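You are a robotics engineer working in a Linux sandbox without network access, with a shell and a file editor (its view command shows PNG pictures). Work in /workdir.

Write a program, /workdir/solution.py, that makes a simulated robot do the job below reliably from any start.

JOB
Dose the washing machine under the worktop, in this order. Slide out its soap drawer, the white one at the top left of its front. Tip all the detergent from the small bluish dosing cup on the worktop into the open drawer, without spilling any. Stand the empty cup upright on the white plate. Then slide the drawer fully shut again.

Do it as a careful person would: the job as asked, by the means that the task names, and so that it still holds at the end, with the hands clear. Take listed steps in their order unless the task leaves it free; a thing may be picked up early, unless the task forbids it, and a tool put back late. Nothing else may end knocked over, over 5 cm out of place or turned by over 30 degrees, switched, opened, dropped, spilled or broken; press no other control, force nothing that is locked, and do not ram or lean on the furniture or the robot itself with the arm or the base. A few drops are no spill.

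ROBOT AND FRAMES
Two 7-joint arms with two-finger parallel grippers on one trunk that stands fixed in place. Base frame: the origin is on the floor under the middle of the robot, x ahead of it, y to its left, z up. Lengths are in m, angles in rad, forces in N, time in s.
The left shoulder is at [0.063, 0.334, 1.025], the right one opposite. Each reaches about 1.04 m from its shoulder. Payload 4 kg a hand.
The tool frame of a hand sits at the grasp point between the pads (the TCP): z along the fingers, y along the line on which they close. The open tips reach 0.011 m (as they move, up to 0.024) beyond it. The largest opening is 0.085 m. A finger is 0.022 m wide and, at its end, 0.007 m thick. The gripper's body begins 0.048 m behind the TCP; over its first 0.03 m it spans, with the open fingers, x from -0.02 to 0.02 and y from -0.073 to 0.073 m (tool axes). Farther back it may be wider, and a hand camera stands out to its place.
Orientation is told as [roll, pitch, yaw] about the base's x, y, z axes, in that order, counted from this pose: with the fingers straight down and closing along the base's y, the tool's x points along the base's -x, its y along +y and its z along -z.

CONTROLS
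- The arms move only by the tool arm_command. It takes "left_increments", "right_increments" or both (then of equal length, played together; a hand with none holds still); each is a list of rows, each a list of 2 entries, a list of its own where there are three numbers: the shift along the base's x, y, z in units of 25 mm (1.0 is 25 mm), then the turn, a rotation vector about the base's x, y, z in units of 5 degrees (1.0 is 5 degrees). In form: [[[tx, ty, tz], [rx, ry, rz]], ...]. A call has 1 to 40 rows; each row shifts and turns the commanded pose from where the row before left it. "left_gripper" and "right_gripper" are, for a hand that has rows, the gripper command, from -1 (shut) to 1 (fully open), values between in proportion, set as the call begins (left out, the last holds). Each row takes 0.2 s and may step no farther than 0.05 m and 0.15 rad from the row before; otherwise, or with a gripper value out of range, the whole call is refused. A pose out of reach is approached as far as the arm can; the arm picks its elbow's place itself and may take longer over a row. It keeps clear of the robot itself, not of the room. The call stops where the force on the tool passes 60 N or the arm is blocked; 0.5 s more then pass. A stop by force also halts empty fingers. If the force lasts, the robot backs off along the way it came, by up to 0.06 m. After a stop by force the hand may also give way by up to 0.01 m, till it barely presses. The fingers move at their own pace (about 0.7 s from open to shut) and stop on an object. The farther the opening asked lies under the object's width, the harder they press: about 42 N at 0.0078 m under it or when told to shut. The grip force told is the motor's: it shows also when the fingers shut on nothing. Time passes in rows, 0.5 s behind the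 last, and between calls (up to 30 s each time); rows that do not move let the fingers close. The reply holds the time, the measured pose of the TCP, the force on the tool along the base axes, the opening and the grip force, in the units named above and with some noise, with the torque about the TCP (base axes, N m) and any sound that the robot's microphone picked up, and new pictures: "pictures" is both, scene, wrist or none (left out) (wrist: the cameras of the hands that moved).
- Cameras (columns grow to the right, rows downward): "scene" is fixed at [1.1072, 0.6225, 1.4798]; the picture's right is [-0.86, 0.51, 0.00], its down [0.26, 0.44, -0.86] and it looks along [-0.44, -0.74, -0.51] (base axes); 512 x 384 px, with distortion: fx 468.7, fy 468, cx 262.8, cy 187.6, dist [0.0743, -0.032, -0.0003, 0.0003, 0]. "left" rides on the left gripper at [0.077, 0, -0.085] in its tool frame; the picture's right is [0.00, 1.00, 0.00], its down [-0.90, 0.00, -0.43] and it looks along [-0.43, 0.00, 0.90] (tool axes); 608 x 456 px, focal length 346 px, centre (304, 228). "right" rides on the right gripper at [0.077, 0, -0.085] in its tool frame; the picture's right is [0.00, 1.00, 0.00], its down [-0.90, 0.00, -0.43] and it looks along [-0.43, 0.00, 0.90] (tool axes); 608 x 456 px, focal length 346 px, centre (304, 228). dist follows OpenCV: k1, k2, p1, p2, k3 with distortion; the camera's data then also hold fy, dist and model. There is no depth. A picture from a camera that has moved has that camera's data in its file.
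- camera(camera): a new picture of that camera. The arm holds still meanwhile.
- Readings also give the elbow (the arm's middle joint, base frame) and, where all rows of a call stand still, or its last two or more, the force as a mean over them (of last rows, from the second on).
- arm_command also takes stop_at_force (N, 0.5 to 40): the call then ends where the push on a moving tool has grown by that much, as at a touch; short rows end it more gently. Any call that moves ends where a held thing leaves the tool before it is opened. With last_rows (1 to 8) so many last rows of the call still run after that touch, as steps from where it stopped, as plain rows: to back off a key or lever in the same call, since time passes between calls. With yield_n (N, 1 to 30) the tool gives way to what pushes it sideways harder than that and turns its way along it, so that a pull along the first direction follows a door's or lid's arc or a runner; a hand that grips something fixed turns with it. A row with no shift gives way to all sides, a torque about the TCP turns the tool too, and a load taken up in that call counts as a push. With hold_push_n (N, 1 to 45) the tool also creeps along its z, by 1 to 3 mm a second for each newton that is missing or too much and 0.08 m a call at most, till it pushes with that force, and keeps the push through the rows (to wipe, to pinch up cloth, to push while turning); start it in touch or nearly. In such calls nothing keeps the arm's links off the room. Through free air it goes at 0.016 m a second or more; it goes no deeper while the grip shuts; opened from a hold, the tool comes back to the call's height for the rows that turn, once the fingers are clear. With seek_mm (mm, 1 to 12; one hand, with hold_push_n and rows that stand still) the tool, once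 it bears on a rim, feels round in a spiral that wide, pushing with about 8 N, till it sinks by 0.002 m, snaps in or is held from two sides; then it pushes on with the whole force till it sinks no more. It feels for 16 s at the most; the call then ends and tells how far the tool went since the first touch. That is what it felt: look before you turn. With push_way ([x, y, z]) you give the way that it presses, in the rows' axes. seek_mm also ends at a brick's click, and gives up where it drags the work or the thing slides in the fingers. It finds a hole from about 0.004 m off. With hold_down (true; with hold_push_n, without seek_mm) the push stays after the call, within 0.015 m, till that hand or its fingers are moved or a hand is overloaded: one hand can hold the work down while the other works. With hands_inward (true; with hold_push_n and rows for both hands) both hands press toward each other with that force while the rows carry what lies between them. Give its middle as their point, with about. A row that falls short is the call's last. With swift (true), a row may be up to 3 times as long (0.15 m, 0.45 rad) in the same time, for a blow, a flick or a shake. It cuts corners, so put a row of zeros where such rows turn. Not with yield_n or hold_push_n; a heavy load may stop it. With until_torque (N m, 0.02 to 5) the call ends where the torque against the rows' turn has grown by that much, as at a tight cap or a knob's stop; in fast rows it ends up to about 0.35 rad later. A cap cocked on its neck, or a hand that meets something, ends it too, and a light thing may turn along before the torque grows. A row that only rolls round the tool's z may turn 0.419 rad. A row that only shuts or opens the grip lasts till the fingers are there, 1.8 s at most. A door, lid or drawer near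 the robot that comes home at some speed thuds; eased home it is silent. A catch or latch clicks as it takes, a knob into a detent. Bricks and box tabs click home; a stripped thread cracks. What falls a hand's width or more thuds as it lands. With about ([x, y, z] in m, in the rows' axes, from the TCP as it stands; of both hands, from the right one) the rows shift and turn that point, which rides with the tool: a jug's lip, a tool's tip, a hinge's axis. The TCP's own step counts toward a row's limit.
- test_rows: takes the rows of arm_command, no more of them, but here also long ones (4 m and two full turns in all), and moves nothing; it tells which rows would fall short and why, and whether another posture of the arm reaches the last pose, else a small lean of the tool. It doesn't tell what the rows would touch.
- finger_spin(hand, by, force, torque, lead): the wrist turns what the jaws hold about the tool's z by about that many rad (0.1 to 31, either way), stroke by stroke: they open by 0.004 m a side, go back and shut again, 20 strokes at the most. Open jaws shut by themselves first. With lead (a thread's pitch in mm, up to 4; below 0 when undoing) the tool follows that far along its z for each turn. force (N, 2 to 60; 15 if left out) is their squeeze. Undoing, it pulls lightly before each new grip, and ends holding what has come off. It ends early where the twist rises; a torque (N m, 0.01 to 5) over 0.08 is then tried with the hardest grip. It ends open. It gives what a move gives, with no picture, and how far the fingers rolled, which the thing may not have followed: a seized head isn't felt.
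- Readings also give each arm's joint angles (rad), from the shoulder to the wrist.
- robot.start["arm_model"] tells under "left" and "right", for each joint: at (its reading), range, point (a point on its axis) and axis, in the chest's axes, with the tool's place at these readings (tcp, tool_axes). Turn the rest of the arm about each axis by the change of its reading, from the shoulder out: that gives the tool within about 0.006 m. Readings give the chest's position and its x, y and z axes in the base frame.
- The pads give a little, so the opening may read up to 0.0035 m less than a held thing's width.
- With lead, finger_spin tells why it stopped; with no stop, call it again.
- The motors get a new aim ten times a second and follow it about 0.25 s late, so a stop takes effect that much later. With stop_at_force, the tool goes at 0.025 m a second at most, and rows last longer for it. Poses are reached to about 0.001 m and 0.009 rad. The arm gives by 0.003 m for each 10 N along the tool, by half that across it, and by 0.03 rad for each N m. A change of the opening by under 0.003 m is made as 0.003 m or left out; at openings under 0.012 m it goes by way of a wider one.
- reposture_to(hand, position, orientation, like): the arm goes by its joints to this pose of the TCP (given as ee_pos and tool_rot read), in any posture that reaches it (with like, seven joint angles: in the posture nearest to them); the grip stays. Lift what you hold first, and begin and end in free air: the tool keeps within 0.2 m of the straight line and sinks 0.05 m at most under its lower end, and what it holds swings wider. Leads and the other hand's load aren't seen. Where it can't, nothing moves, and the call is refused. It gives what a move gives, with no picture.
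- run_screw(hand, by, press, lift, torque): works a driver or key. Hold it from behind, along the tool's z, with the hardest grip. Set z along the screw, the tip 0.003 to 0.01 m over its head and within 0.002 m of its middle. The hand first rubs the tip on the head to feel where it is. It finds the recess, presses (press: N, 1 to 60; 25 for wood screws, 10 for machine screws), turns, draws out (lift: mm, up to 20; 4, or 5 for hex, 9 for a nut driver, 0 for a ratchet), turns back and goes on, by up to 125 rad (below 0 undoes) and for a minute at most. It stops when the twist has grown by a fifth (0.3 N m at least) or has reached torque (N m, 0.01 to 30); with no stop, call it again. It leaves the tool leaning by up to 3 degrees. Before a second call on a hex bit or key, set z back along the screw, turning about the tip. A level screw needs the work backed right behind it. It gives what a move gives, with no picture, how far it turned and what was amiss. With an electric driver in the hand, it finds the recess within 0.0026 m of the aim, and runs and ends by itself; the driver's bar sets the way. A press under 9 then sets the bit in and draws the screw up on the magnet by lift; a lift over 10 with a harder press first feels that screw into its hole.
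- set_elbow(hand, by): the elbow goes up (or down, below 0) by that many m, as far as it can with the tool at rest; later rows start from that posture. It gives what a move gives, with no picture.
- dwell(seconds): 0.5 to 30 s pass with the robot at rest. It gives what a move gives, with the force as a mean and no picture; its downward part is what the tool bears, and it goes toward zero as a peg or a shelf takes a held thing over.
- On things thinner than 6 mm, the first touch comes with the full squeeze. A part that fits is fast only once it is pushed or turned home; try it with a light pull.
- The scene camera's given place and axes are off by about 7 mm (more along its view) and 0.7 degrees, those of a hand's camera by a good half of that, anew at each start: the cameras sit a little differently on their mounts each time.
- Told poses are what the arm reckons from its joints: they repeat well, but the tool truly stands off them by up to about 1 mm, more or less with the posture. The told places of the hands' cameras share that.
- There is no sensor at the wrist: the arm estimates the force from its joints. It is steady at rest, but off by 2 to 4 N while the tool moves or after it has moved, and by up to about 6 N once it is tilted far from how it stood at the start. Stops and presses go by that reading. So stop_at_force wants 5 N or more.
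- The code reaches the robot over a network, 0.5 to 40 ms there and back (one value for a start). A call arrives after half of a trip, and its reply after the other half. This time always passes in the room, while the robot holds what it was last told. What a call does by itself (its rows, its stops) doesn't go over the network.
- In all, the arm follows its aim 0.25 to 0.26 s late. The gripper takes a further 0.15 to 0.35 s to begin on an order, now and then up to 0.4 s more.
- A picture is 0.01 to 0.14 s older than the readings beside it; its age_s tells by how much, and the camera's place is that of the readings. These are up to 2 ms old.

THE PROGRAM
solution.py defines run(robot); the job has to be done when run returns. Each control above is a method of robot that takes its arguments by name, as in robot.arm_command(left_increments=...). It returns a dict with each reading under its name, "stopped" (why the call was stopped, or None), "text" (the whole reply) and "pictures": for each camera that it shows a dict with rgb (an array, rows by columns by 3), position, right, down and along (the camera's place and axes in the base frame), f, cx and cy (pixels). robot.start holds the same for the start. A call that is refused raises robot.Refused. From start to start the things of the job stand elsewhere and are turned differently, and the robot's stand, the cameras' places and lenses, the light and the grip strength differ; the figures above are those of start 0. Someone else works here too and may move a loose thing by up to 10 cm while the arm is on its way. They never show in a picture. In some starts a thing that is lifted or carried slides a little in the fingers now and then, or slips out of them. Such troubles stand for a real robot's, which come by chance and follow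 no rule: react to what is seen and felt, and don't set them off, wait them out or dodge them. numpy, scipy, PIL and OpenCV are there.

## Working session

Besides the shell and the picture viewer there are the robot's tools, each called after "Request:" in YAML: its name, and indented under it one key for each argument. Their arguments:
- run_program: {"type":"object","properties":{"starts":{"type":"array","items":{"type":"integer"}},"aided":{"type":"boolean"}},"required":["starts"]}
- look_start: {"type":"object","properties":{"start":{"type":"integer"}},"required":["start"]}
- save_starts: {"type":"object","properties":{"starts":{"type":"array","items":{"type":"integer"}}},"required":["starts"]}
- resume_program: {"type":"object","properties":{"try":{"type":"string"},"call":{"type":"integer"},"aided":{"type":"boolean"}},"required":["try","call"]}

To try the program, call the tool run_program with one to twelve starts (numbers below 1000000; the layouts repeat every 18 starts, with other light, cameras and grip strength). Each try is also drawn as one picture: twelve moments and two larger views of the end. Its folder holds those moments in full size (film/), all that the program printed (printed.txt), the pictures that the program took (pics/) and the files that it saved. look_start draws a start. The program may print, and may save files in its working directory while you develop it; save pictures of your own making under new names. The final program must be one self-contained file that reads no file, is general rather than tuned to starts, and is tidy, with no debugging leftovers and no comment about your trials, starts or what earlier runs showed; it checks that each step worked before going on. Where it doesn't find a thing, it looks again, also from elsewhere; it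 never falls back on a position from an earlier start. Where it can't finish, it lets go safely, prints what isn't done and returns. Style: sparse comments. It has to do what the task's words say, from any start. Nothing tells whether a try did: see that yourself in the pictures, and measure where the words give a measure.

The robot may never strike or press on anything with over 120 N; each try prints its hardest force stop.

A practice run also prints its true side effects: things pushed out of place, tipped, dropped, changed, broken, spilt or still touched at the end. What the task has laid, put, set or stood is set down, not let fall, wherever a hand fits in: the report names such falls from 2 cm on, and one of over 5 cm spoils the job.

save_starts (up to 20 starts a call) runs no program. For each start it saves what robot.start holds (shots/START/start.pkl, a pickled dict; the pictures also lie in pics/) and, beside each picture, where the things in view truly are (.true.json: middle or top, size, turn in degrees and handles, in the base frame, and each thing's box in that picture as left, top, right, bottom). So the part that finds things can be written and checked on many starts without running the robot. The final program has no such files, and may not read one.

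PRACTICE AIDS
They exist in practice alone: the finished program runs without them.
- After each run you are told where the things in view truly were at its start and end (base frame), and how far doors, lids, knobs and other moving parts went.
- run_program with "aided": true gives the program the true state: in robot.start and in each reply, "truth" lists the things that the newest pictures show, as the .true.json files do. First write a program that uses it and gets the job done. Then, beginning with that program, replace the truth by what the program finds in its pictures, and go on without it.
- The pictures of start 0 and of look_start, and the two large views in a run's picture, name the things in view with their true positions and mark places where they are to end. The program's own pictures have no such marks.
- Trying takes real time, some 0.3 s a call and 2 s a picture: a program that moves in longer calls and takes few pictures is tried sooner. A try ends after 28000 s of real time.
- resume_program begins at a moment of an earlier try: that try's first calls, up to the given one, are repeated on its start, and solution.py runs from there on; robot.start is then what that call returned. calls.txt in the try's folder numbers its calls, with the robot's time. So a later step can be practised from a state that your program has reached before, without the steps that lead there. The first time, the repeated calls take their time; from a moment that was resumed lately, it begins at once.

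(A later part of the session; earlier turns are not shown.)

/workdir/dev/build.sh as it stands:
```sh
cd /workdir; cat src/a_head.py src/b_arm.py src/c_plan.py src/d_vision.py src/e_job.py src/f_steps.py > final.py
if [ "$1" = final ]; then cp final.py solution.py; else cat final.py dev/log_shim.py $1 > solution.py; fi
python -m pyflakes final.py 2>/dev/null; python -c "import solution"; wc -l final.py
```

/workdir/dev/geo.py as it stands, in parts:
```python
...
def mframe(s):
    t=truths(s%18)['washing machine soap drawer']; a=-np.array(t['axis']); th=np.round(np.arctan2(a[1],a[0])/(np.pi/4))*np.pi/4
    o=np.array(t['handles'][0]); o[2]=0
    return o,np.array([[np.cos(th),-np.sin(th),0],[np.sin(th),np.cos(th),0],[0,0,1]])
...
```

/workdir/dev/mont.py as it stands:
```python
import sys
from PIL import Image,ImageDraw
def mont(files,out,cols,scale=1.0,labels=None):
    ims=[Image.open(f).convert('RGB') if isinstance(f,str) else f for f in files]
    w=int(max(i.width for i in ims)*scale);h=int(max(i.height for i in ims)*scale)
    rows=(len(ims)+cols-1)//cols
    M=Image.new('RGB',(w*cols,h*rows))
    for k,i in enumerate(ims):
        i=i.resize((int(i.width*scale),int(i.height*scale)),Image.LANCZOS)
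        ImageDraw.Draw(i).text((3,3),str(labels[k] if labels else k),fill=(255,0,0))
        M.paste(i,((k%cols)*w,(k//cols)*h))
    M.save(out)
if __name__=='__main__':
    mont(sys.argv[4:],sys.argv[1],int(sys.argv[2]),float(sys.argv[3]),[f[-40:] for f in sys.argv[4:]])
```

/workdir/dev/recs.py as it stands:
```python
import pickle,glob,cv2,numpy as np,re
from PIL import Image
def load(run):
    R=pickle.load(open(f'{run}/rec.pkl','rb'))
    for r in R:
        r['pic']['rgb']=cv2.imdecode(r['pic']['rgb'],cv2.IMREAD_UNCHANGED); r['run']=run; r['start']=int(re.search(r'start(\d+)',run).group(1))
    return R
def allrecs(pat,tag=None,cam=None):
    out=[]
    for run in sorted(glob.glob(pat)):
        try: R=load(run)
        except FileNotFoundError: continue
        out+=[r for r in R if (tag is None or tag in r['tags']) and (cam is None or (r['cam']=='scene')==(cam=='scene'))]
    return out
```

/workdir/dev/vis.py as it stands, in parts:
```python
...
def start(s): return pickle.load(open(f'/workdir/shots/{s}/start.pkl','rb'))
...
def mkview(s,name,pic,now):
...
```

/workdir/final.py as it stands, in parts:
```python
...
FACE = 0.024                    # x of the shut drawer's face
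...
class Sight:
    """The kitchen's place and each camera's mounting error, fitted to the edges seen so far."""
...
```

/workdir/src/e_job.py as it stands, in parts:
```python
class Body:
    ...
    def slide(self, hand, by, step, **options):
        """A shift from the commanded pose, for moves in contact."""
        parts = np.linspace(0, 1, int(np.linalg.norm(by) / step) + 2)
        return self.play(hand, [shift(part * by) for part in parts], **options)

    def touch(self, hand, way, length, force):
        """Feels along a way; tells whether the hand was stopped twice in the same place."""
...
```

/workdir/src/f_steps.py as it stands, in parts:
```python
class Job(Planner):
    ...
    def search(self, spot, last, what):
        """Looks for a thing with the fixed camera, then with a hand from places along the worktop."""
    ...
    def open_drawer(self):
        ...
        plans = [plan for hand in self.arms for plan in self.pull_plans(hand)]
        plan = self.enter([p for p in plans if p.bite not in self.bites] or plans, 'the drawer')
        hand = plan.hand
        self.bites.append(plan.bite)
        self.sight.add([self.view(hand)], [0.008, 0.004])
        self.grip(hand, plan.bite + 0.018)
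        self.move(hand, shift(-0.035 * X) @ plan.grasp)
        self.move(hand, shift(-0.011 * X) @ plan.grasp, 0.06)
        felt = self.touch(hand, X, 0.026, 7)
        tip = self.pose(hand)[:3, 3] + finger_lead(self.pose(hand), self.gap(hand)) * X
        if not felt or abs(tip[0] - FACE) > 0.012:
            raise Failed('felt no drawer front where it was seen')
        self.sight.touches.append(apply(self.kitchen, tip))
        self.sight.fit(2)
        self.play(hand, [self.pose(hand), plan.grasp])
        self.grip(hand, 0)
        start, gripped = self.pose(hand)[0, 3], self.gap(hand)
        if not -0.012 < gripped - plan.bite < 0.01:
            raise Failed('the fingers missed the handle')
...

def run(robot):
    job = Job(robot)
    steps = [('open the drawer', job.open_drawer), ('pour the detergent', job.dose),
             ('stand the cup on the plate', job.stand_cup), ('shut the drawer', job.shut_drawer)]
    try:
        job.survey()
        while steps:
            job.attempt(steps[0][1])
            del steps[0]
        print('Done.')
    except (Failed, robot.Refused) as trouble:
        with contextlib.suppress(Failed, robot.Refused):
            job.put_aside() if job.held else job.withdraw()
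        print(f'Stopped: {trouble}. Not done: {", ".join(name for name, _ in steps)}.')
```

Request:
run_program:
  starts: [104,105,106,107,108,109,110,111]

```text
start 104: the program ran to its end; ended at 177 s after 77 calls; force stops 0; side effects: none; picture: runs/012_start104/film.png
truly, at the start (base frame, m): washing machine soap drawer middle [0.758, -0.117, 0.77], slid to 0.0 (shut 0.0, open 0.2); detergent dosing cup middle [0.776, -0.254, 0.93], turned -2.0 degrees; white side plate middle [0.911, -0.094, 0.91], turned 6.0 degrees; washing machine program dial middle [0.568, -0.178, 0.776], turned to -0.0 degrees (shut 0.0, open 315.0); washing machine power button middle [0.466, -0.292, 0.76], slid to -0.0 (shut 0.0, open 0.002); washing machine start button middle [0.391, -0.366, 0.76], slid to -0.0 (shut 0.0, open 0.002); dishwasher start key middle [0.635, 0.278, 0.75], slid to -0.0 (shut 0.0, open 0.003)
truly, at the end (base frame, m): washing machine soap drawer middle [0.758, -0.117, 0.77], slid to -0.0 (shut 0.0, open 0.2); detergent dosing cup middle [0.914, -0.095, 0.935], turned -2.0 degrees; white side plate middle [0.911, -0.094, 0.91], turned 6.0 degrees; washing machine program dial middle [0.568, -0.178, 0.776], turned to -0.0 degrees (shut 0.0, open 315.0); dishwasher start key middle [0.635, 0.278, 0.75], slid to -0.0 (shut 0.0, open 0.003); dishwasher programme key middle [0.685, 0.328, 0.75], slid to -0.0 (shut 0.0, open 0.003); washing machine door middle [0.568, -0.189, 0.442], turned to 0.0 degrees (shut 0.0, open 130.0)
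truly, parts that move: washing machine soap drawer slides from 0 (shut) to 200 (open) mm: 0 at the start, 0 to 180 on the way, -0 at the end; washing machine program dial turns from 0 (shut) to 315 (open) degrees: -0 at the start, -0 to -0 on the way, -0 at the end; washing machine power button slides from 0 (shut) to 2 (open) mm: -0 at the start, -0 to -0 on the way, -0 at the end; washing machine start button slides from 0 (shut) to 2 (open) mm: -0 at the start, -0 to -0 on the way, -0 at the end; dishwasher start key slides from 0 (shut) to 3 (open) mm: -0 at the start, -0 to -0 on the way, -0 at the end; dishwasher programme key slides from 0 (shut) to 3 (open) mm: -0 at the start, -0 to -0 on the way, -0 at the end; washing machine door turns from 0 (shut) to 130 (open) degrees: 0 at the start, 0 to 0 on the way, 0 at the end
Done.

start 105: the program ran to its end; ended at 173 s after 76 calls; force stops 0; side effects: none; picture: runs/012_start105/film.png
truly, at the start (base frame, m): washing machine soap drawer middle [0.669, 0.403, 0.77], slid to 0.0 (shut 0.0, open 0.2); detergent dosing cup middle [0.811, 0.309, 0.93], turned 170.0 degrees; white side plate middle [0.732, 0.57, 0.91], turned 137.0 degrees; dishwasher start key middle [0.303, 0.595, 0.75], slid to -0.0 (shut 0.0, open 0.003); washing machine program dial middle [0.578, 0.225, 0.776], turned to -0.0 degrees (shut 0.0, open 315.0); dishwasher programme key middle [0.303, 0.665, 0.75], slid to -0.0 (shut 0.0, open 0.003)
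truly, at the end (base frame, m): washing machine soap drawer middle [0.669, 0.403, 0.77], slid to -0.0 (shut 0.0, open 0.2); detergent dosing cup middle [0.737, 0.572, 0.935], turned 124.0 degrees; white side plate middle [0.732, 0.57, 0.91], turned 137.0 degrees; washing machine program dial middle [0.578, 0.225, 0.776], turned to -0.0 degrees (shut 0.0, open 315.0); washing machine door middle [0.585, 0.218, 0.442], turned to 0.0 degrees (shut 0.0, open 130.0)
truly, parts that move: washing machine soap drawer slides from 0 (shut) to 200 (open) mm: 0 at the start, 0 to 174.2 on the way, -0 at the end; dishwasher start key slides from 0 (shut) to 3 (open) mm: -0 at the start, -0 to -0 on the way, -0 at the end; washing machine program dial turns from 0 (shut) to 315 (open) degrees: -0 at the start, -0 to -0 on the way, -0 at the end; dishwasher programme key slides from 0 (shut) to 3 (open) mm: -0 at the start, -0 to -0 on the way, -0 at the end; washing machine power button slides from 0 (shut) to 2 (open) mm: -0 at the start, -0 to -0 on the way, -0 at the end; washing machine start button slides from 0 (shut) to 2 (open) mm: -0 at the start, -0 to -0 on the way, -0 at the end; washing machine door turns from 0 (shut) to 130 (open) degrees: 0 at the start, 0 to 0 on the way, 0 at the end; oven door turns from 0 (shut) to 88 (open) degrees: -0 at the start, -0 to -0 on the way, -0 at the end
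Done.

start 106: the program ran to its end; ended at 181 s after 78 calls; force stops 0; side effects: none; picture: runs/012_start106/film.png
truly, at the start (base frame, m): washing machine soap drawer middle [0.453, -0.619, 0.77], slid to 0.0 (shut 0.0, open 0.2); detergent dosing cup middle [0.154, -0.597, 0.93], turned 133.0 degrees; white side plate middle [0.397, -0.613, 0.91], turned -141.0 degrees; washing machine program dial middle [0.275, -0.528, 0.776], turned to -0.0 degrees (shut 0.0, open 315.0)
truly, at the end (base frame, m): washing machine soap drawer middle [0.453, -0.619, 0.77], slid to -0.0 (shut 0.0, open 0.2); detergent dosing cup middle [0.394, -0.615, 0.935], turned 165.0 degrees; white side plate middle [0.397, -0.613, 0.91], turned -141.0 degrees; washing machine program dial middle [0.275, -0.528, 0.776], turned to -0.0 degrees (shut 0.0, open 315.0); dishwasher start key middle [0.646, -0.253, 0.75], slid to -0.0 (shut 0.0, open 0.003); washing machine power button middle [0.123, -0.536, 0.76], slid to -0.0 (shut 0.0, open 0.002); washing machine door middle [0.268, -0.535, 0.442], turned to 0.0 degrees (shut 0.0, open 130.0)
truly, parts that move: washing machine soap drawer slides from 0 (shut) to 200 (open) mm: 0 at the start, 0 to 179.4 on the way, -0 at the end; washing machine program dial turns from 0 (shut) to 315 (open) degrees: -0 at the start, -0 to -0 on the way, -0 at the end; dishwasher start key slides from 0 (shut) to 3 (open) mm: -0 at the start, -0 to -0 on the way, -0 at the end; dishwasher programme key slides from 0 (shut) to 3 (open) mm: -0 at the start, -0 to -0 on the way, -0 at the end; washing machine power button slides from 0 (shut) to 2 (open) mm: -0 at the start, -0 to -0 on the way, -0 at the end;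 washing machine door turns from 0 (shut) to 130 (open) degrees: 0 at the start, 0 to 0 on the way, 0 at the end; washing machine start button slides from 0 (shut) to 2 (open) mm: -0 at the start, -0 to -0 on the way, -0 at the end
Done.

start 107: the program ran to its end; ended at 166 s after 73 calls; force stops 0; side effects: none; picture: runs/012_start107/film.png
truly, at the start (base frame, m): washing machine soap drawer middle [0.895, -0.091, 0.77], slid to 0.0 (shut 0.0, open 0.2); detergent dosing cup middle [0.808, 0.059, 0.93], turned -17.0 degrees; white side plate middle [0.644, 0.32, 0.91], turned -156.0 degrees; dishwasher programme key middle [0.451, -0.164, 0.75], slid to -0.0 (shut 0.0, open 0.003); dishwasher start key middle [0.5, -0.213, 0.75], slid to -0.0 (shut 0.0, open 0.003)
truly, at the end (base frame, m): washing machine soap drawer middle [0.895, -0.091, 0.77], slid to -0.0 (shut 0.0, open 0.2); detergent dosing cup middle [0.641, 0.313, 0.935], turned -20.0 degrees; white side plate middle [0.644, 0.32, 0.91], turned -156.0 degrees; washing machine program dial middle [0.956, -0.281, 0.776], turned to -0.0 degrees (shut 0.0, open 315.0); dishwasher start key middle [0.5, -0.213, 0.75], slid to -0.0 (shut 0.0, open 0.003); dishwasher programme key middle [0.451, -0.164, 0.75], slid to -0.0 (shut 0.0, open 0.003); washing machine power button middle [1.07, -0.383, 0.76], slid to -0.0 (shut 0.0, open 0.002); washing machine door middle [0.967, -0.281, 0.442], turned to 0.0 degrees (shut 0.0, open 130.0)
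truly, parts that move: washing machine soap drawer slides from 0 (shut) to 200 (open) mm: 0 at the start, 0 to 179.8 on the way, -0 at the end; dishwasher programme key slides from 0 (shut) to 3 (open) mm: -0 at the start, -0 to -0 on the way, -0 at the end; dishwasher start key slides from 0 (shut) to 3 (open) mm: -0 at the start, -0 to -0 on the way, -0 at the end; washing machine program dial turns from 0 (shut) to 315 (open) degrees: -0 at the start, -0 to -0 on the way, -0 at the end; washing machine power button slides from 0 (shut) to 2 (open) mm: -0 at the start, -0 to -0 on the way, -0 at the end; washing machine door turns from 0 (shut) to 130 (open) degrees: 0 at the start, 0 to 0 on the way, 0 at the end; dishwasher upper rack slides from 0 (shut) to 380 (open) mm: 0 at the start, 0 to 0 on the way, 0 at the end
Done.

start 108: the program ran to its end; ended at 204 s after 87 calls; force stops 0; side effects: none; picture: runs/012_start108/film.png
truly, at the start (base frame, m): washing machine soap drawer middle [0.687, -0.117, 0.77], slid to 0.0 (shut 0.0, open 0.2); detergent dosing cup middle [0.841, -0.177, 0.93], turned -151.0 degrees; white side plate middle [0.968, -0.006, 0.91], turned -37.0 degrees; washing machine program dial middle [0.497, -0.179, 0.776], turned to -0.0 degrees (shut 0.0, open 315.0); washing machine power button middle [0.395, -0.292, 0.76], slid to -0.0 (shut 0.0, open 0.002); washing machine start button middle [0.32, -0.366, 0.76], slid to -0.0 (shut 0.0, open 0.002)
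truly, at the end (base frame, m): washing machine soap drawer middle [0.687, -0.117, 0.77], slid to -0.0 (shut 0.0, open 0.2); detergent dosing cup middle [0.963, -0.012, 0.935], turned -142.0 degrees; white side plate middle [0.968, -0.006, 0.91], turned -37.0 degrees; washing machine program dial middle [0.497, -0.179, 0.776], turned to -0.0 degrees (shut 0.0, open 315.0); dishwasher start key middle [0.564, 0.278, 0.75], slid to -0.0 (shut 0.0, open 0.003); dishwasher programme key middle [0.614, 0.327, 0.75], slid to -0.0 (shut 0.0, open 0.003); washing machine door middle [0.497, -0.189, 0.442], turned to 0.0 degrees (shut 0.0, open 130.0)
truly, parts that move: washing machine soap drawer slides from 0 (shut) to 200 (open) mm: 0 at the start, 0 to 177.1 on the way, -0 at the end; washing machine program dial turns from 0 (shut) to 315 (open) degrees: -0 at the start, -0 to -0 on the way, -0 at the end; washing machine power button slides from 0 (shut) to 2 (open) mm: -0 at the start, -0 to -0 on the way, -0 at the end; washing machine start button slides from 0 (shut) to 2 (open) mm: -0 at the start, -0 to -0 on the way, -0 at the end; dishwasher start key slides from 0 (shut) to 3 (open) mm: -0 at the start, -0 to -0 on the way, -0 at the end; dishwasher programme key slides from 0 (shut) to 3 (open) mm: -0 at the start, -0 to -0 on the way, -0 at the end; washing machine door turns from 0 (shut) to 130 (open) degrees: 0 at the start, 0 to 0 on the way, 0 at the end; oven door turns from 0 (shut) to 88 (open) degrees: -0 at the start, -0 to -0 on the way, -0 at the end
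Trying again: felt no drawer front where it was seen.
Done.

start 109: the program ran to its end; ended at 181 s after 78 calls; force stops 0; side effects: none; picture: runs/012_start109/film.png
truly, at the start (base frame, m): washing machine soap drawer middle [0.723, -0.082, 0.77], slid to 0.0 (shut 0.0, open 0.2); detergent dosing cup middle [0.617, -0.215, 0.93], turned -67.0 degrees; white side plate middle [0.844, -0.276, 0.91], turned -4.0 degrees; washing machine power button middle [0.43, -0.257, 0.76], slid to -0.0 (shut 0.0, open 0.002); washing machine program dial middle [0.532, -0.143, 0.776], turned to -0.0 degrees (shut 0.0, open 315.0); washing machine start button middle [0.356, -0.331, 0.76], slid to -0.0 (shut 0.0, open 0.002); dishwasher start key middle [0.6, 0.313, 0.75], slid to -0.0 (shut 0.0, open 0.003)
truly, at the end (base frame, m): washing machine soap drawer middle [0.723, -0.082, 0.77], slid to -0.0 (shut 0.0, open 0.2); detergent dosing cup middle [0.841, -0.276, 0.935], turned -61.0 degrees; white side plate middle [0.844, -0.276, 0.91], turned -4.0 degrees; washing machine program dial middle [0.532, -0.143, 0.776], turned to -0.0 degrees (shut 0.0, open 315.0); washing machine door middle [0.533, -0.154, 0.442], turned to 0.0 degrees (shut 0.0, open 130.0)
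truly, parts that move: washing machine soap drawer slides from 0 (shut) to 200 (open) mm: 0 at the start, 0 to 179.1 on the way, -0 at the end; washing machine power button slides from 0 (shut) to 2 (open) mm: -0 at the start, -0 to -0 on the way, -0 at the end; washing machine program dial turns from 0 (shut) to 315 (open) degrees: -0 at the start, -0 to -0 on the way, -0 at the end; washing machine start button slides from 0 (shut) to 2 (open) mm: -0 at the start, -0 to -0 on the way, -0 at the end; dishwasher start key slides from 0 (shut) to 3 (open) mm: -0 at the start, -0 to -0 on the way, -0 at the end; dishwasher programme key slides from 0 (shut) to 3 (open) mm: -0 at the start, -0 to -0 on the way, -0 at the end; washing machine door turns from 0 (shut) to 130 (open) degrees: 0 at the start, 0 to 0 on the way, 0 at the end; oven door turns from 0 (shut) to 88 (open) degrees: -0 at the start, -0 to -0 on the way, -0 at the end
Done.

start 110: the program ran to its end; ended at 174 s after 75 calls; force stops 0; side effects: none; picture: runs/012_start110/film.png
truly, at the start (base frame, m): washing machine soap drawer middle [0.669, 0.403, 0.77], slid to 0.0 (shut 0.0, open 0.2); detergent dosing cup middle [0.647, 0.174, 0.93], turned -156.0 degrees; white side plate middle [0.717, 0.764, 0.91], turned 133.0 degrees; oven mode dial middle [0.569, -0.221, 1.395], turned to 0.0 degrees (shut 0.0, open 270.0)
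truly, at the end (base frame, m): washing machine soap drawer middle [0.669, 0.403, 0.77], slid to -0.0 (shut 0.0, open 0.2); detergent dosing cup middle [0.718, 0.759, 0.935], turned -97.0 degrees; white side plate middle [0.717, 0.764, 0.91], turned 133.0 degrees; washing machine program dial middle [0.578, 0.225, 0.776], turned to -0.0 degrees (shut 0.0, open 315.0); washing machine door middle [0.585, 0.218, 0.442], turned to 0.0 degrees (shut 0.0, open 130.0)
truly, parts that move: washing machine soap drawer slides from 0 (shut) to 200 (open) mm: 0 at the start, 0 to 180.3 on the way, -0 at the end; oven mode dial turns from 0 (shut) to 270 (open) degrees: 0 at the start, 0 to 0 on the way, 0 at the end; washing machine program dial turns from 0 (shut) to 315 (open) degrees: -0 at the start, -0 to -0 on the way, -0 at the end; washing machine power button slides from 0 (shut) to 2 (open) mm: -0 at the start, -0 to -0 on the way, -0 at the end; washing machine start button slides from 0 (shut) to 2 (open) mm: -0 at the start, -0 to -0 on the way, -0 at the end; dishwasher start key slides from 0 (shut) to 3 (open) mm: -0 at the start, -0 to -0 on the way, -0 at the end; dishwasher programme key slides from 0 (shut) to 3 (open) mm: -0 at the start, -0 to -0 on the way, -0 at the end; washing machine door turns from 0 (shut) to 130 (open) degrees: 0 at the start, 0 to 0 on the way, 0 at the end
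Done.

start 111: the program ran to its end; ended at 163 s after 71 calls; force stops 0; side effects: none; picture: runs/012_start111/film.png
truly, at the start (base frame, m): washing machine soap drawer middle [0.669, 0.103, 0.77], slid to 0.0 (shut 0.0, open 0.2); detergent dosing cup middle [0.619, -0.239, 0.93], turned -129.0 degrees; white side plate middle [0.83, 0.299, 0.91], turned -21.0 degrees; washing machine program dial middle [0.578, -0.075, 0.776], turned to -0.0 degrees (shut 0.0, open 315.0); dishwasher start key middle [0.303, 0.296, 0.75], slid to -0.0 (shut 0.0, open 0.003)
truly, at the end (base frame, m): washing machine soap drawer middle [0.669, 0.103, 0.77], slid to -0.0 (shut 0.0, open 0.2); detergent dosing cup middle [0.83, 0.292, 0.935], turned -40.0 degrees; white side plate middle [0.83, 0.299, 0.91], turned -21.0 degrees; washing machine program dial middle [0.578, -0.075, 0.776], turned to -0.0 degrees (shut 0.0, open 315.0); dishwasher start key middle [0.303, 0.296, 0.75], slid to -0.0 (shut 0.0, open 0.003); dishwasher programme key middle [0.303, 0.365, 0.75], slid to -0.0 (shut 0.0, open 0.003); washing machine power button middle [0.586, -0.228, 0.76], slid to -0.0 (shut 0.0, open 0.002); washing machine door middle [0.585, -0.082, 0.442], turned to 0.0 degrees (shut 0.0, open 130.0)
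truly, parts that move: washing machine soap drawer slides from 0 (shut) to 200 (open) mm: 0 at the start, 0 to 178.4 on the way, -0 at the end; washing machine program dial turns from 0 (shut) to 315 (open) degrees: -0 at the start, -0 to -0 on the way, -0 at the end; dishwasher start key slides from 0 (shut) to 3 (open) mm: -0 at the start, -0 to -0 on the way, -0 at the end; dishwasher programme key slides from 0 (shut) to 3 (open) mm: -0 at the start, -0 to -0 on the way, -0 at the end; washing machine power button slides from 0 (shut) to 2 (open) mm: -0 at the start, -0 to -0 on the way, -0 at the end; washing machine start button slides from 0 (shut) to 2 (open) mm: -0 at the start, -0 to -0 on the way, -0 at the end; washing machine door turns from 0 (shut) to 130 (open) degrees: 0 at the start, 0 to 0 on the way, 0 at the end; dishwasher upper rack slides from 0 (shut) to 380 (open) mm: 0 at the start, 0 to 0 on the way, 0 at the end
Done.
```

```bash
cd /workdir && sed -n 1,48p runs/012_start108/log.txt | cut -c1-210; echo; grep -E "open_drawer|touch|marks" runs/012_start105/log.txt | head -20 | cut -c1-150
```

```text
   # guess_kitchen [ 0.6225 -0.0391 -0.78  ] 114.3328
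1 make_room rep l t 3.6 p [-0.479  -0.0164  1.1914] F [ 0.3 -2.2 -1.4] gap 0.0852 0.0 q [ 0.22 -0.25  0.01  1.6   0.    1.75  2.48] ('like', 0.02)
2 make_room rep l t 5.0 p [-0.505   0.0173  1.1918] F [-0.2 -3.  -0.6] gap 0.0852 0.0 q [ 0.03 -0.25  0.02  1.6   0.    1.75  2.47] ('like', 0.03)
3 look_at rep r t 8.7 p [-0.0874 -0.1306  1.1351] F [ 1.9 -0.8 -0.3] gap 0.0852 0.0 q [ 0.2   0.21 -0.7   1.49  0.52  1.22  1.63] ('like', 0.01)
4 look_at rep r t 12.5 p [-0.2795 -0.0241  1.202 ] F [ 2.3 -1.9  0.4] gap 0.0852 0.0 q [ 0.58  0.22 -0.76  1.52  0.92  0.93  0.58] ('like', 0.05)
5 look_at rep r t 16.6 p [-0.1588 -0.0788  0.9047] F [ 1.9 -0.5 -2.2] gap 0.0852 0.0 q [ 0.92  0.68 -0.38  1.84  1.31  1.14 -0.61] ('like', 0.01)
6 look_at picture right
   # marks 16
   # marks 16
   # find_detergent 0.3891 [0.2555 0.0605 0.9   ]
   # find_plate 0.8333 [0.224 0.276 0.905]
7 open_drawer arm r t 19.5 p [-0.1528 -0.0746  0.905 ] F [ 2.  -0.5 -2.2] gap 0.0504 0.0 q [ 0.92  0.68 -0.38  1.84  1.31  1.14 -0.61] 
8 open_drawer rep r t 21.6 p [-0.0792 -0.0068  0.7803] F [ 1.1 -1.7 -3. ] gap 0.0504 0.1 q [ 1.03  1.2  -0.11  1.43  1.39  1.31 -1.04] ('like', 0.01)
9 open_drawer picture right
   # marks 15
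10 open_drawer arm r t 23.0 p [-0.0804 -0.0059  0.7803] F [ 1.2 -1.6 -3. ] gap 0.0472 0.0 q [ 1.03  1.2  -0.11  1.43  1.39  1.31 -1.04] 
11 open_drawer arm r t 24.3 p [-0.0448 -0.0071  0.7608] F [ 1.3 -0.8 -3. ] gap 0.0472 0.1 q [ 0.98  1.22 -0.08  1.47  1.45  1.24 -1.09] 
12 open_drawer arm r t 25.9 p [-0.0208 -0.007   0.7607] F [ 1.1 -1.6 -3. ] gap 0.0472 0.0 q [ 0.95  1.22 -0.06  1.49  1.48  1.21 -1.1 ] 
13 touch arm r t 30.9 p [-0.0065 -0.0062  0.7614] F [-0.7 -1.7 -2.8] gap 0.0476 0.1 q [ 0.93  1.22 -0.05  1.5   1.5   1.19 -1.1 ]  stopped in row 23 (right hand): the force on the tool change
14 touch arm r t 33.9 p [ 0.0032 -0.0054  0.7629] F [-3.5  0.5 -0.5] gap 0.0504 1.2 q [ 0.92  1.21 -0.04  1.5   1.52  1.18 -1.1 ] 
15 withdraw arm r t 36.1 p [ 0.0017 -0.0059  0.762 ] F [-0.1 -1.3 -3.6] gap 0.0816 0.1 q [ 0.92  1.21 -0.04  1.5   1.51  1.18 -1.11] 
16 withdraw arm r t 39.4 p [-0.0606 -0.0246  0.7608] F [ 3.  -0.5 -3.3] gap 0.0803 0.0 q [ 1.02  1.21 -0.08  1.52  1.44  1.25 -1.14] 
17 withdraw arm r t 43.0 p [-0.0601 -0.0245  0.8308] F [ 2.5 -0.9 -3.6] gap 0.0803 0.1 q [ 1.01  1.06 -0.09  1.57  1.4   1.28 -1.04] 
18 open_drawer arm r t 45.3 p [-0.0601 -0.0245  0.8304] F [ 2.4 -0.9 -3.6] gap 0.0504 0.1 q [ 1.01  1.06 -0.09  1.57  1.4   1.28 -1.04] 
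19 open_drawer rep r t 46.5 p [-0.0781 -0.0063  0.778 ] F [ 2.  -2.1 -4. ] gap 0.0504 0.1 q [ 1.09  1.26 -0.04  1.41  1.4   1.35 -1.09] ('like', 0.01)
20 open_drawer picture right
   # marks 15
21 open_drawer arm r t 48.0 p [-0.0781 -0.0067  0.7781] F [ 2.  -2.2 -4. ] gap 0.0472 0.0 q [ 1.09  1.26 -0.04  1.41  1.4   1.35 -1.09] 
22 open_drawer arm r t 49.3 p [-0.0428 -0.0064  0.7586] F [ 1.5 -1.1 -3. ] gap 0.0472 0.1 q [ 1.04  1.3  -0.01  1.42  1.45  1.3  -1.13] 
23 open_drawer arm r t 50.7 p [-0.0195 -0.0075  0.7584] F [ 1.3 -0.  -3.4] gap 0.0472 0.0 q [ 1.    1.28 -0.01  1.46  1.49  1.27 -1.15] 
24 touch arm r t 55.5 p [-0.0054 -0.0071  0.7588] F [-1.3 -1.6 -4.3] gap 0.0476 0.1 q [ 0.98  1.28  0.    1.47  1.51  1.25 -1.16]  stopped in row 21 (right hand): the force on the tool change
25 touch arm r t 57.9 p [-0.0042 -0.0066  0.7599] F [-0.9 -0.1 -4.3] gap 0.048 0.0 q [ 0.98  1.28  0.01  1.47  1.51  1.25 -1.15]  stopped in row 10 (right hand): the force on the tool change
26 open_drawer arm r t 58.7 p [-0.0079 -0.0067  0.7567] F [-0.4  0.9 -4. ] gap 0.0472 0.1 q [ 0.98  1.29  0.    1.46  1.5   1.25 -1.16] 
27 open_drawer arm r t 60.1 p [-0.0074 -0.0074  0.7595] F [-1.9 -3.3  0.1] gap 0.0296 25.2 q [ 0.99  1.28  0.01  1.46  1.5   1.26 -1.16] 
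28 open_drawer arm r t 61.2 p [-0.0234 -0.0075  0.7595] F [ 3.5 -2.8  1. ] gap 0.0296 24.9 q [ 1.01  1.29  0.    1.44  1.48  1.28 -1.15] 
29 open_drawer arm r t 63.2 p [-0.0738 -0.0074  0.7594] F [ 4.  -1.5  0.6] gap 0.0296 24.7 q [ 1.09  1.31 -0.03  1.39  1.41  1.35 -1.12] 
30 open_drawer arm r t 65.1 p [-0.1307 -0.0074  0.7594] F [ 4.  -0.8  0.7] gap 0.0296 24.8 q [ 1.17  1.33 -0.06  1.3   1.34  1.43 -1.07] 
31 open_drawer arm r t 67.0 p [-0.185  -0.0075  0.7593] F [4.  0.8 1.1] gap 0.0296 24.9 q [ 1.24  1.37 -0.09  1.19  1.28  1.51 -1.02] 
32 open_drawer arm r t 68.6 p [-0.1851 -0.0076  0.7592] F [ 3.  -0.8 -3.6] gap 0.0488 0.0 q [ 1.24  1.37 -0.09  1.19  1.28  1.51 -1.02] 
33 open_drawer arm r t 70.0 p [-0.2194 -0.0081  0.7568] F [ 3.2 -1.1 -3.5] gap 0.0488 0.1 q [ 1.28  1.39 -0.11  1.11  1.24  1.55 -0.98] 
34 open_drawer arm r t 71.9 p [-0.2188 -0.0088  0.8571] F [ 2.8 -0.6 -2.8] gap 0.0488 0.1 q [ 1.28  1.18 -0.11  1.21  1.22  1.59 -0.89] 
35 pick_cup picture scene
   # find_detergent 0.4009 [0.2557 0.0624 0.9   ]
   # find_plate 0.8333 [0.2234 0.2772 0.905 ]
36 make_room rep r t 78.9 p [-0.0926 -0.1915  0.9655] F [ 1.6  0.1 -2.9] gap 0.0488 0.0 q [ 1.05  0.75 -0.02  1.52  0.74  1.64 -0.89] ('like', 0.0)
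37 make_room rep r t 81.0 p [-0.111  -0.3971  1.0246] F [ 0.8  1.  -1.2] gap 0.0488 0.1 q [ 0.82  0.32  0.05  1.83  0.25  1.69 -0.9 ] ('like', 0.01)
38 make_room rep r t 82.8 p [-0.3237 -0.2979  1.127 ] F [ 0.8 -0.8  1.4] gap 0.0488 0.2 q [ 1.11  0.   -0.09  1.6   0.    1.5  -0.89] ('like', 0.09)
39 pick_cup rep l t 85.3 p [-0.2138  0.0714  1.1236] F [-0.8 -2.9  0.9] gap 0.0852 0.1 q [ 0.05  0.16 -0.24  1.51 -0.14  1.12  2.01] ('like', 0.02)

   # marks 16
   # marks 33
7 open_drawer arm r t 15.8 p [-0.1518 -0.1407  0.8934] F [2.1 0.2 0.4] gap 0.0504 0.1 q [ 0.99  0.81 -0.26  1.92 -0.55 -0.78  1.74] 
8 open_drawer rep r t 17.7 p [-0.0776 -0.0484  0.7787] F [ 0.9 -1.2  1.3] gap 0.0499 0.1 q [ 1.12  1.2  -0.06  1.44 -0.61 -0.73  1.93] ('like', 0.03)
9 open_drawer picture right
   # marks 14
10 open_drawer arm r t 18.7 p [-0.0769 -0.0489  0.7791] F [ 1.1 -1.1  1.4] gap 0.0504 0.0 q [ 1.12  1.2  -0.06  1.44 -0.61 -0.73  1.93] 
11 open_drawer arm r t 20.1 p [-0.0427 -0.0484  0.7591] F [ 0.7 -0.   0.8] gap 0.0504 0.1 q [ 1.08  1.26 -0.04  1.35 -0.56 -0.69  1.92] 
12 open_drawer arm r t 21.6 p [-0.0188 -0.0483  0.7594] F [0.8 0.1 0.8] gap 0.0504 0.0 q [ 1.04  1.27 -0.04  1.31 -0.53 -0.64  1.9 ] 
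13 touch arm r t 26.0 p [-0.006  -0.0478  0.7588] F [-2.  -1.8 -0.3] gap 0.0499 0.1 q [ 1.03  1.28 -0.03  1.27 -0.51 -0.62  1.9 ]  stopped in row 19 (
14 touch arm r t 28.5 p [-0.0034 -0.0455  0.7621] F [-3.  -1.4  0.3] gap 0.0508 0.1 q [ 1.03  1.28 -0.03  1.27 -0.5  -0.61  1.89]  stopped in row 10 (
15 touch arm r t 31.2 p [-0.0014 -0.0426  0.7629] F [-3.9 -1.3 -1.6] gap 0.0528 0.0 q [ 1.02  1.28 -0.03  1.26 -0.48 -0.61  1.88]  stopped in row 11 (
16 touch arm r t 33.8 p [ 0.0006 -0.041   0.7632] F [-2.4  0.7 -1.1] gap 0.0612 0.1 q [ 1.02  1.28 -0.02  1.25 -0.48 -0.6   1.88]  stopped in row 9 (r
17 touch arm r t 36.0 p [ 0.0002 -0.0415  0.7631] F [-1.9  0.9 -1.9] gap 0.0488 0.0 q [ 1.02  1.28 -0.02  1.25 -0.46 -0.6   1.87]  stopped in row 7 (r
18 open_drawer arm r t 36.9 p [-0.0078 -0.0478  0.7625] F [-3.2  1.4 -1.1] gap 0.0484 0.0 q [ 1.05  1.28  0.    1.27 -0.53 -0.61  1.89] 
19 open_drawer arm r t 38.7 p [-0.0106 -0.0502  0.7607] F [-7.  -6.2  0.9] gap 0.0337 27.3 q [ 1.05  1.28  0.    1.28 -0.53 -0.64  1.88] 
20 open_drawer arm r t 39.8 p [-0.0246 -0.0506  0.7605] F [ 1.9 -3.6  0.1] gap 0.0332 25.9 q [ 1.07  1.27  0.    1.32 -0.54 -0.67  1.86] 
21 open_drawer arm r t 41.8 p [-0.0754 -0.0508  0.7605] F [ 1.3 -2.8 -0.9] gap 0.0332 26.0 q [ 1.15  1.25 -0.01  1.41 -0.6  -0.76  1.87] 
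22 open_drawer arm r t 43.7 p [-0.1299 -0.0509  0.7608] F [ 0.5 -3.8 -0.9] gap 0.0332 26.4 q [ 1.24  1.23 -0.01  1.49 -0.69 -0.83  1.87] 
23 open_drawer arm r t 45.6 p [-0.1855 -0.051   0.7605] F [ 1.2 -4.4  0.1] gap 0.0332 26.0 q [ 1.33  1.22 -0.04  1.55 -0.78 -0.91  1.88] 
```

```bash
cd /workdir && python - <<'EOF'
p='src/f_steps.py'; s=open(p).read()
s=s.replace("felt = self.touch(hand, X, 0.026, 7)","felt = self.slide(hand, 0.022 * X, 0.0012, stop_at_force=7)").replace("abs(tip[0] - FACE) > 0.012","abs(tip[0] - FACE) > 0.009")
open(p,'w').write(s)
p='dev/log_shim.py'; s=open(p).read()
s=s.replace("def run(robot):","""_fit = Sight.fit
def _f(s, scale):
    a = s.state[:3].copy(); _fit(s, scale)
    if scale == 2: print('   # touchfit', ((s.state[:3] - a) * [1e3, 1e3, 57.3]).round(1), file=open('log.txt', 'a'))
Sight.fit = _f
def run(robot):""")
open(p,'w').write(s)
EOF
cat > dev/digest.py <<'EOF'
import sys,glob,re,pickle; sys.path.insert(0,'/workdir/dev')
import numpy as np
from geo import mframe,truths
np.set_printoptions(precision=1,suppress=True,linewidth=200)
for run in sorted(sum([glob.glob(f'/workdir/runs/{p}*') for p in sys.argv[1:]],[])):
    s=int(re.search(r'start(\d+)',run).group(1))
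    try: e=pickle.load(open(run+'/end.pkl','rb'))
    except Exception: print(run,'no end'); continue
    o,M=mframe(s); K=np.eye(4); K[:3,:3]=M; K[:3,3]=o; E=np.linalg.inv(K)@e['kitchen']
    L=open(run+'/log.txt').read().split('\n')
    g=lambda k:[l.split(k)[1].split() for l in L if '# '+k in l]
    ev=[round(float(x[-1])) for x in g('guess_kitchen')]
    def after(tag,k):
        out=[];on=False
        for l in L:
            if not l.startswith(' '): on=tag in l
            elif on and k in l: out.append(l.split(k)[1].split()[0][:4].replace('0.','.'))
        return ' '.join(out)
    held=[float(re.search(r'gap (\S+)',l).group(1)) for l in L if re.match(r'\d+ (lift|dose|pour|carry_to|lower) arm',l)]
    print(s,f'L{s%18}','K',np.r_[E[:2,3]*1e3,np.degrees(np.arctan2(E[1,0],E[0,0]))],'ev',*ev,'mk',*[x[0] for x in g('marks')],'tf',*[' '.join(x) for x in g('touchfit')],'| glass',after('take_cup','find_glass'),'| lvl',*[x[0][3:6] if x[0]!='None' else '-' for x in g('find_level')],
      '| plate',after('plate_stays','find_plate'),'| chk',after('check_stands','find_plate'),after('check_stands','find_glass'),'| gap',(min(held),max(held)) if held else '', 'ref',sum('REFUSED' in l for l in L),'click',sum('click' in l for l in L),'thud'*sum('thud' in l for l in L),'rep',sum(' rep ' in l for l in L))
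EOF
python dev/digest.py 010 011 012; bash dev/build.sh
```

```text
100 L10 K [-0.2 -1.6  0.3] ev 208 mk 8 29 7 tf | glass .04 .81 .83 .82 .75 | lvl 372 368 35 | plate  | chk   | gap (0.0493, 0.0522) ref 1 click 0  rep 25
101 L11 K [ 1.5 -0.3  0.1] ev 170 mk 16 30 8 tf | glass .83 .82 .77 | lvl 396 394 366 | plate  | chk   | gap (0.0529, 0.0529) ref 1 click 0  rep 13
102 L12 K [ 1.4  0.5 -0.1] ev 157 mk 16 29 14 tf | glass .83 .83 .77 | lvl 389 381 375 - | plate .57 .53 .70 .73 | chk .73 .59 | gap (0.0508, 0.0512) ref 0 click 1  rep 18
103 L13 K [-0.5  0.5 -0.1] ev 45 mk 12 19 4 tf | glass .83 .83 .80 | lvl 333 32 306 - | plate .57 .53 .53 .53 .53 .53 .53 .55 .51 .53 .48 .49 .55 .52 .51 .53 .53 .48 .70 .71 | chk .78 .69 | gap (0.0496, 0.0496) ref 0 click 1  rep 13
104 L14 K [-0.7 -0.   0.2] ev 150 mk 16 24 8 tf | glass .83 .82 .79 | lvl 387 392 362 - | plate .48 .69 .73 | chk .78 .69 | gap (0.0536, 0.0536) ref 1 click 1  rep 21
105 L15 K [ 5.2  0.4 -0.1] ev 108 mk 16 33 14 tf | glass .83 .81 .72 | lvl 347 405 305 - | plate .53 .68 .65 | chk .79 .62 | gap (0.0524, 0.0528) ref 0 click 1  rep 18
106 L16 K [-0.4  3.2  0.1] ev 179 mk 10 40 5 tf | glass .83 .83 .78 | lvl 302 292 295 - | plate .60 .45 .69 .70 | chk .79 .68 | gap (0.0527, 0.0527) ref 0 click 1  rep 21
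107 L17 K [-0.3 -0.1  0.1] ev 119 mk 12 20 4 tf | glass .83 .83 .79 | lvl 38 312 366 - | plate .55 .70 .72 | chk .79 .71 | gap (0.054, 0.0544) ref 2 click 1  rep 15
108 L0 K [ 1.4 -1.4  0.1] ev 114 mk 16 16 15 15 tf | glass .83 .83 .79 | lvl 3 297 299 - | plate .52 .53 .70 .72 | chk .75 .70 | gap (0.0491, 0.0516) ref 0 click 1  rep 20
109 L1 K [ 1.1 -0.3 -0. ] ev 155 mk 16 17 15 tf | glass .83 .83 .80 | lvl 408 352 384 - | plate .59 .51 .70 .72 | chk .79 .74 | gap (0.052, 0.0536) ref 0 click 1  rep 21
110 L2 K [ 0.5 -1.1  0.1] ev 134 mk 15 36 14 tf | glass .83 .83 .76 | lvl 302 293 283 - | plate .63 .45 .69 .70 | chk .72 .62 | gap (0.0531, 0.0531) ref 0 click 1  rep 18
111 L3 K [ 0.4 -0.6  0.1] ev 159 mk 17 37 7 tf | glass .83 .83 .78 | lvl 326 325 303 - | plate .55 .70 .72 | chk .79 .71 | gap (0.0525, 0.0532) ref 0 click 1  rep 15
1289 final.py
```

```bash
cd /workdir && python - <<'EOF'
import sys; sys.path.insert(0,'dev')
from recs import load; from mont import mont; from PIL import Image
ims=[];lab=[]
for run in ['012_start105','012_start107','012_start109']:
    for r in load('runs/'+run):
        if 'measure_level' in r['tags']: ims.append(Image.fromarray(r['pic']['rgb']).crop((154,120,454,400))); lab.append(f"{run[-3:]} {r['n']}")
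mont(ims,'/tmp/m.png',4,1.0,lab)
EOF
grep -h -A1 -B1 REFUSED runs/012*/log.txt | cut -c1-170
```

```text
68 shut_drawer rep r t 148.8 p [-0.046  -0.1007  1.112 ] F [-0.3  0.4 -0.8] gap 0.0 29.8 q [1.23 0.86 0.81 0.99 0.46 1.52 1.82] ('like', 0.05)
69 reposture_to REFUSED it found no way there; nothing moved [1.28 1.43 1.31 0.69 0.62 1.39 1.59]
70 shut_drawer rep r t 152.5 p [-0.0617 -0.1408  1.0179] F [-0.2  0.1  1.3] gap 0.0 29.3 q [1.23 1.   0.73 1.1  0.48 1.58 0.81] ('like', 0.02)
--
63 shut_drawer rep r t 141.5 p [0.1399 0.2606 1.1241] F [ 1.4  2.4 -3.1] gap 0.0 16.3 q [ 0.26  1.   -0.9   1.56 -0.36 -1.2   1.39] ('like', 0.05)
64 reposture_to REFUSED it found no way there; nothing moved [-0.01  1.01 -0.65  1.66  0.23 -1.21  1.37]
65 reposture_to REFUSED it found no way there; nothing moved [ 0.04  0.99 -0.56  1.66  0.2  -1.23  0.81]
66 shut_drawer rep r t 144.0 p [-0.0188 -0.1314  1.001 ] F [ 1.2  3.2 -1.9] gap 0.0 16.6 q [-0.38  1.1  -0.96  1.48 -0.45 -0.76  0.95] ('like', 0.07)
```

View /tmp/m.png

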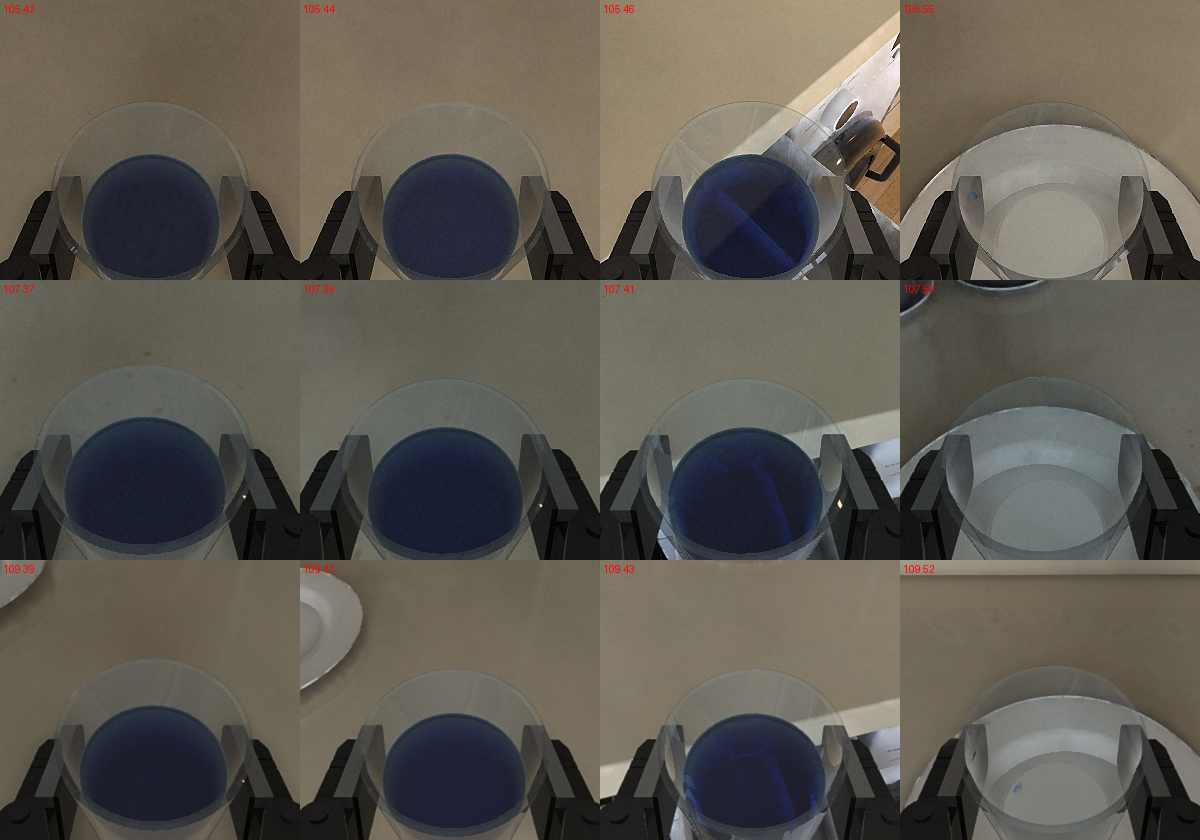

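```bash
cd /workdir && cat > /tmp/t7.py <<'EOF'
exec(open('/workdir/dev/vis.py').read())
ims=[];lab=[]
for run in ['012_start105','012_start107','012_start104']:
    for r in load('runs/'+run):
        if 'measure_level' in r['tags']:
            v=mkview(r['start'],r['cam'],r['pic'],r['now'])
            im=cv2.applyColorMap(np.uint8(np.clip((v.tint+0.4)*200,0,255)),cv2.COLORMAP_JET)[...,::-1].copy()
            im[np.abs(v.tint-0.22)<0.012]=0
            ims.append(Image.fromarray(im).crop((154,120,454,456))); lab.append(f"{run[-3:]} {r['n']} {np.percentile(v.tint[300:380,270:340],50):.2f}")
mont(ims,'/tmp/m.png',4,1.0,lab)
EOF
python /tmp/t7.py
```

```text
(no output)
```

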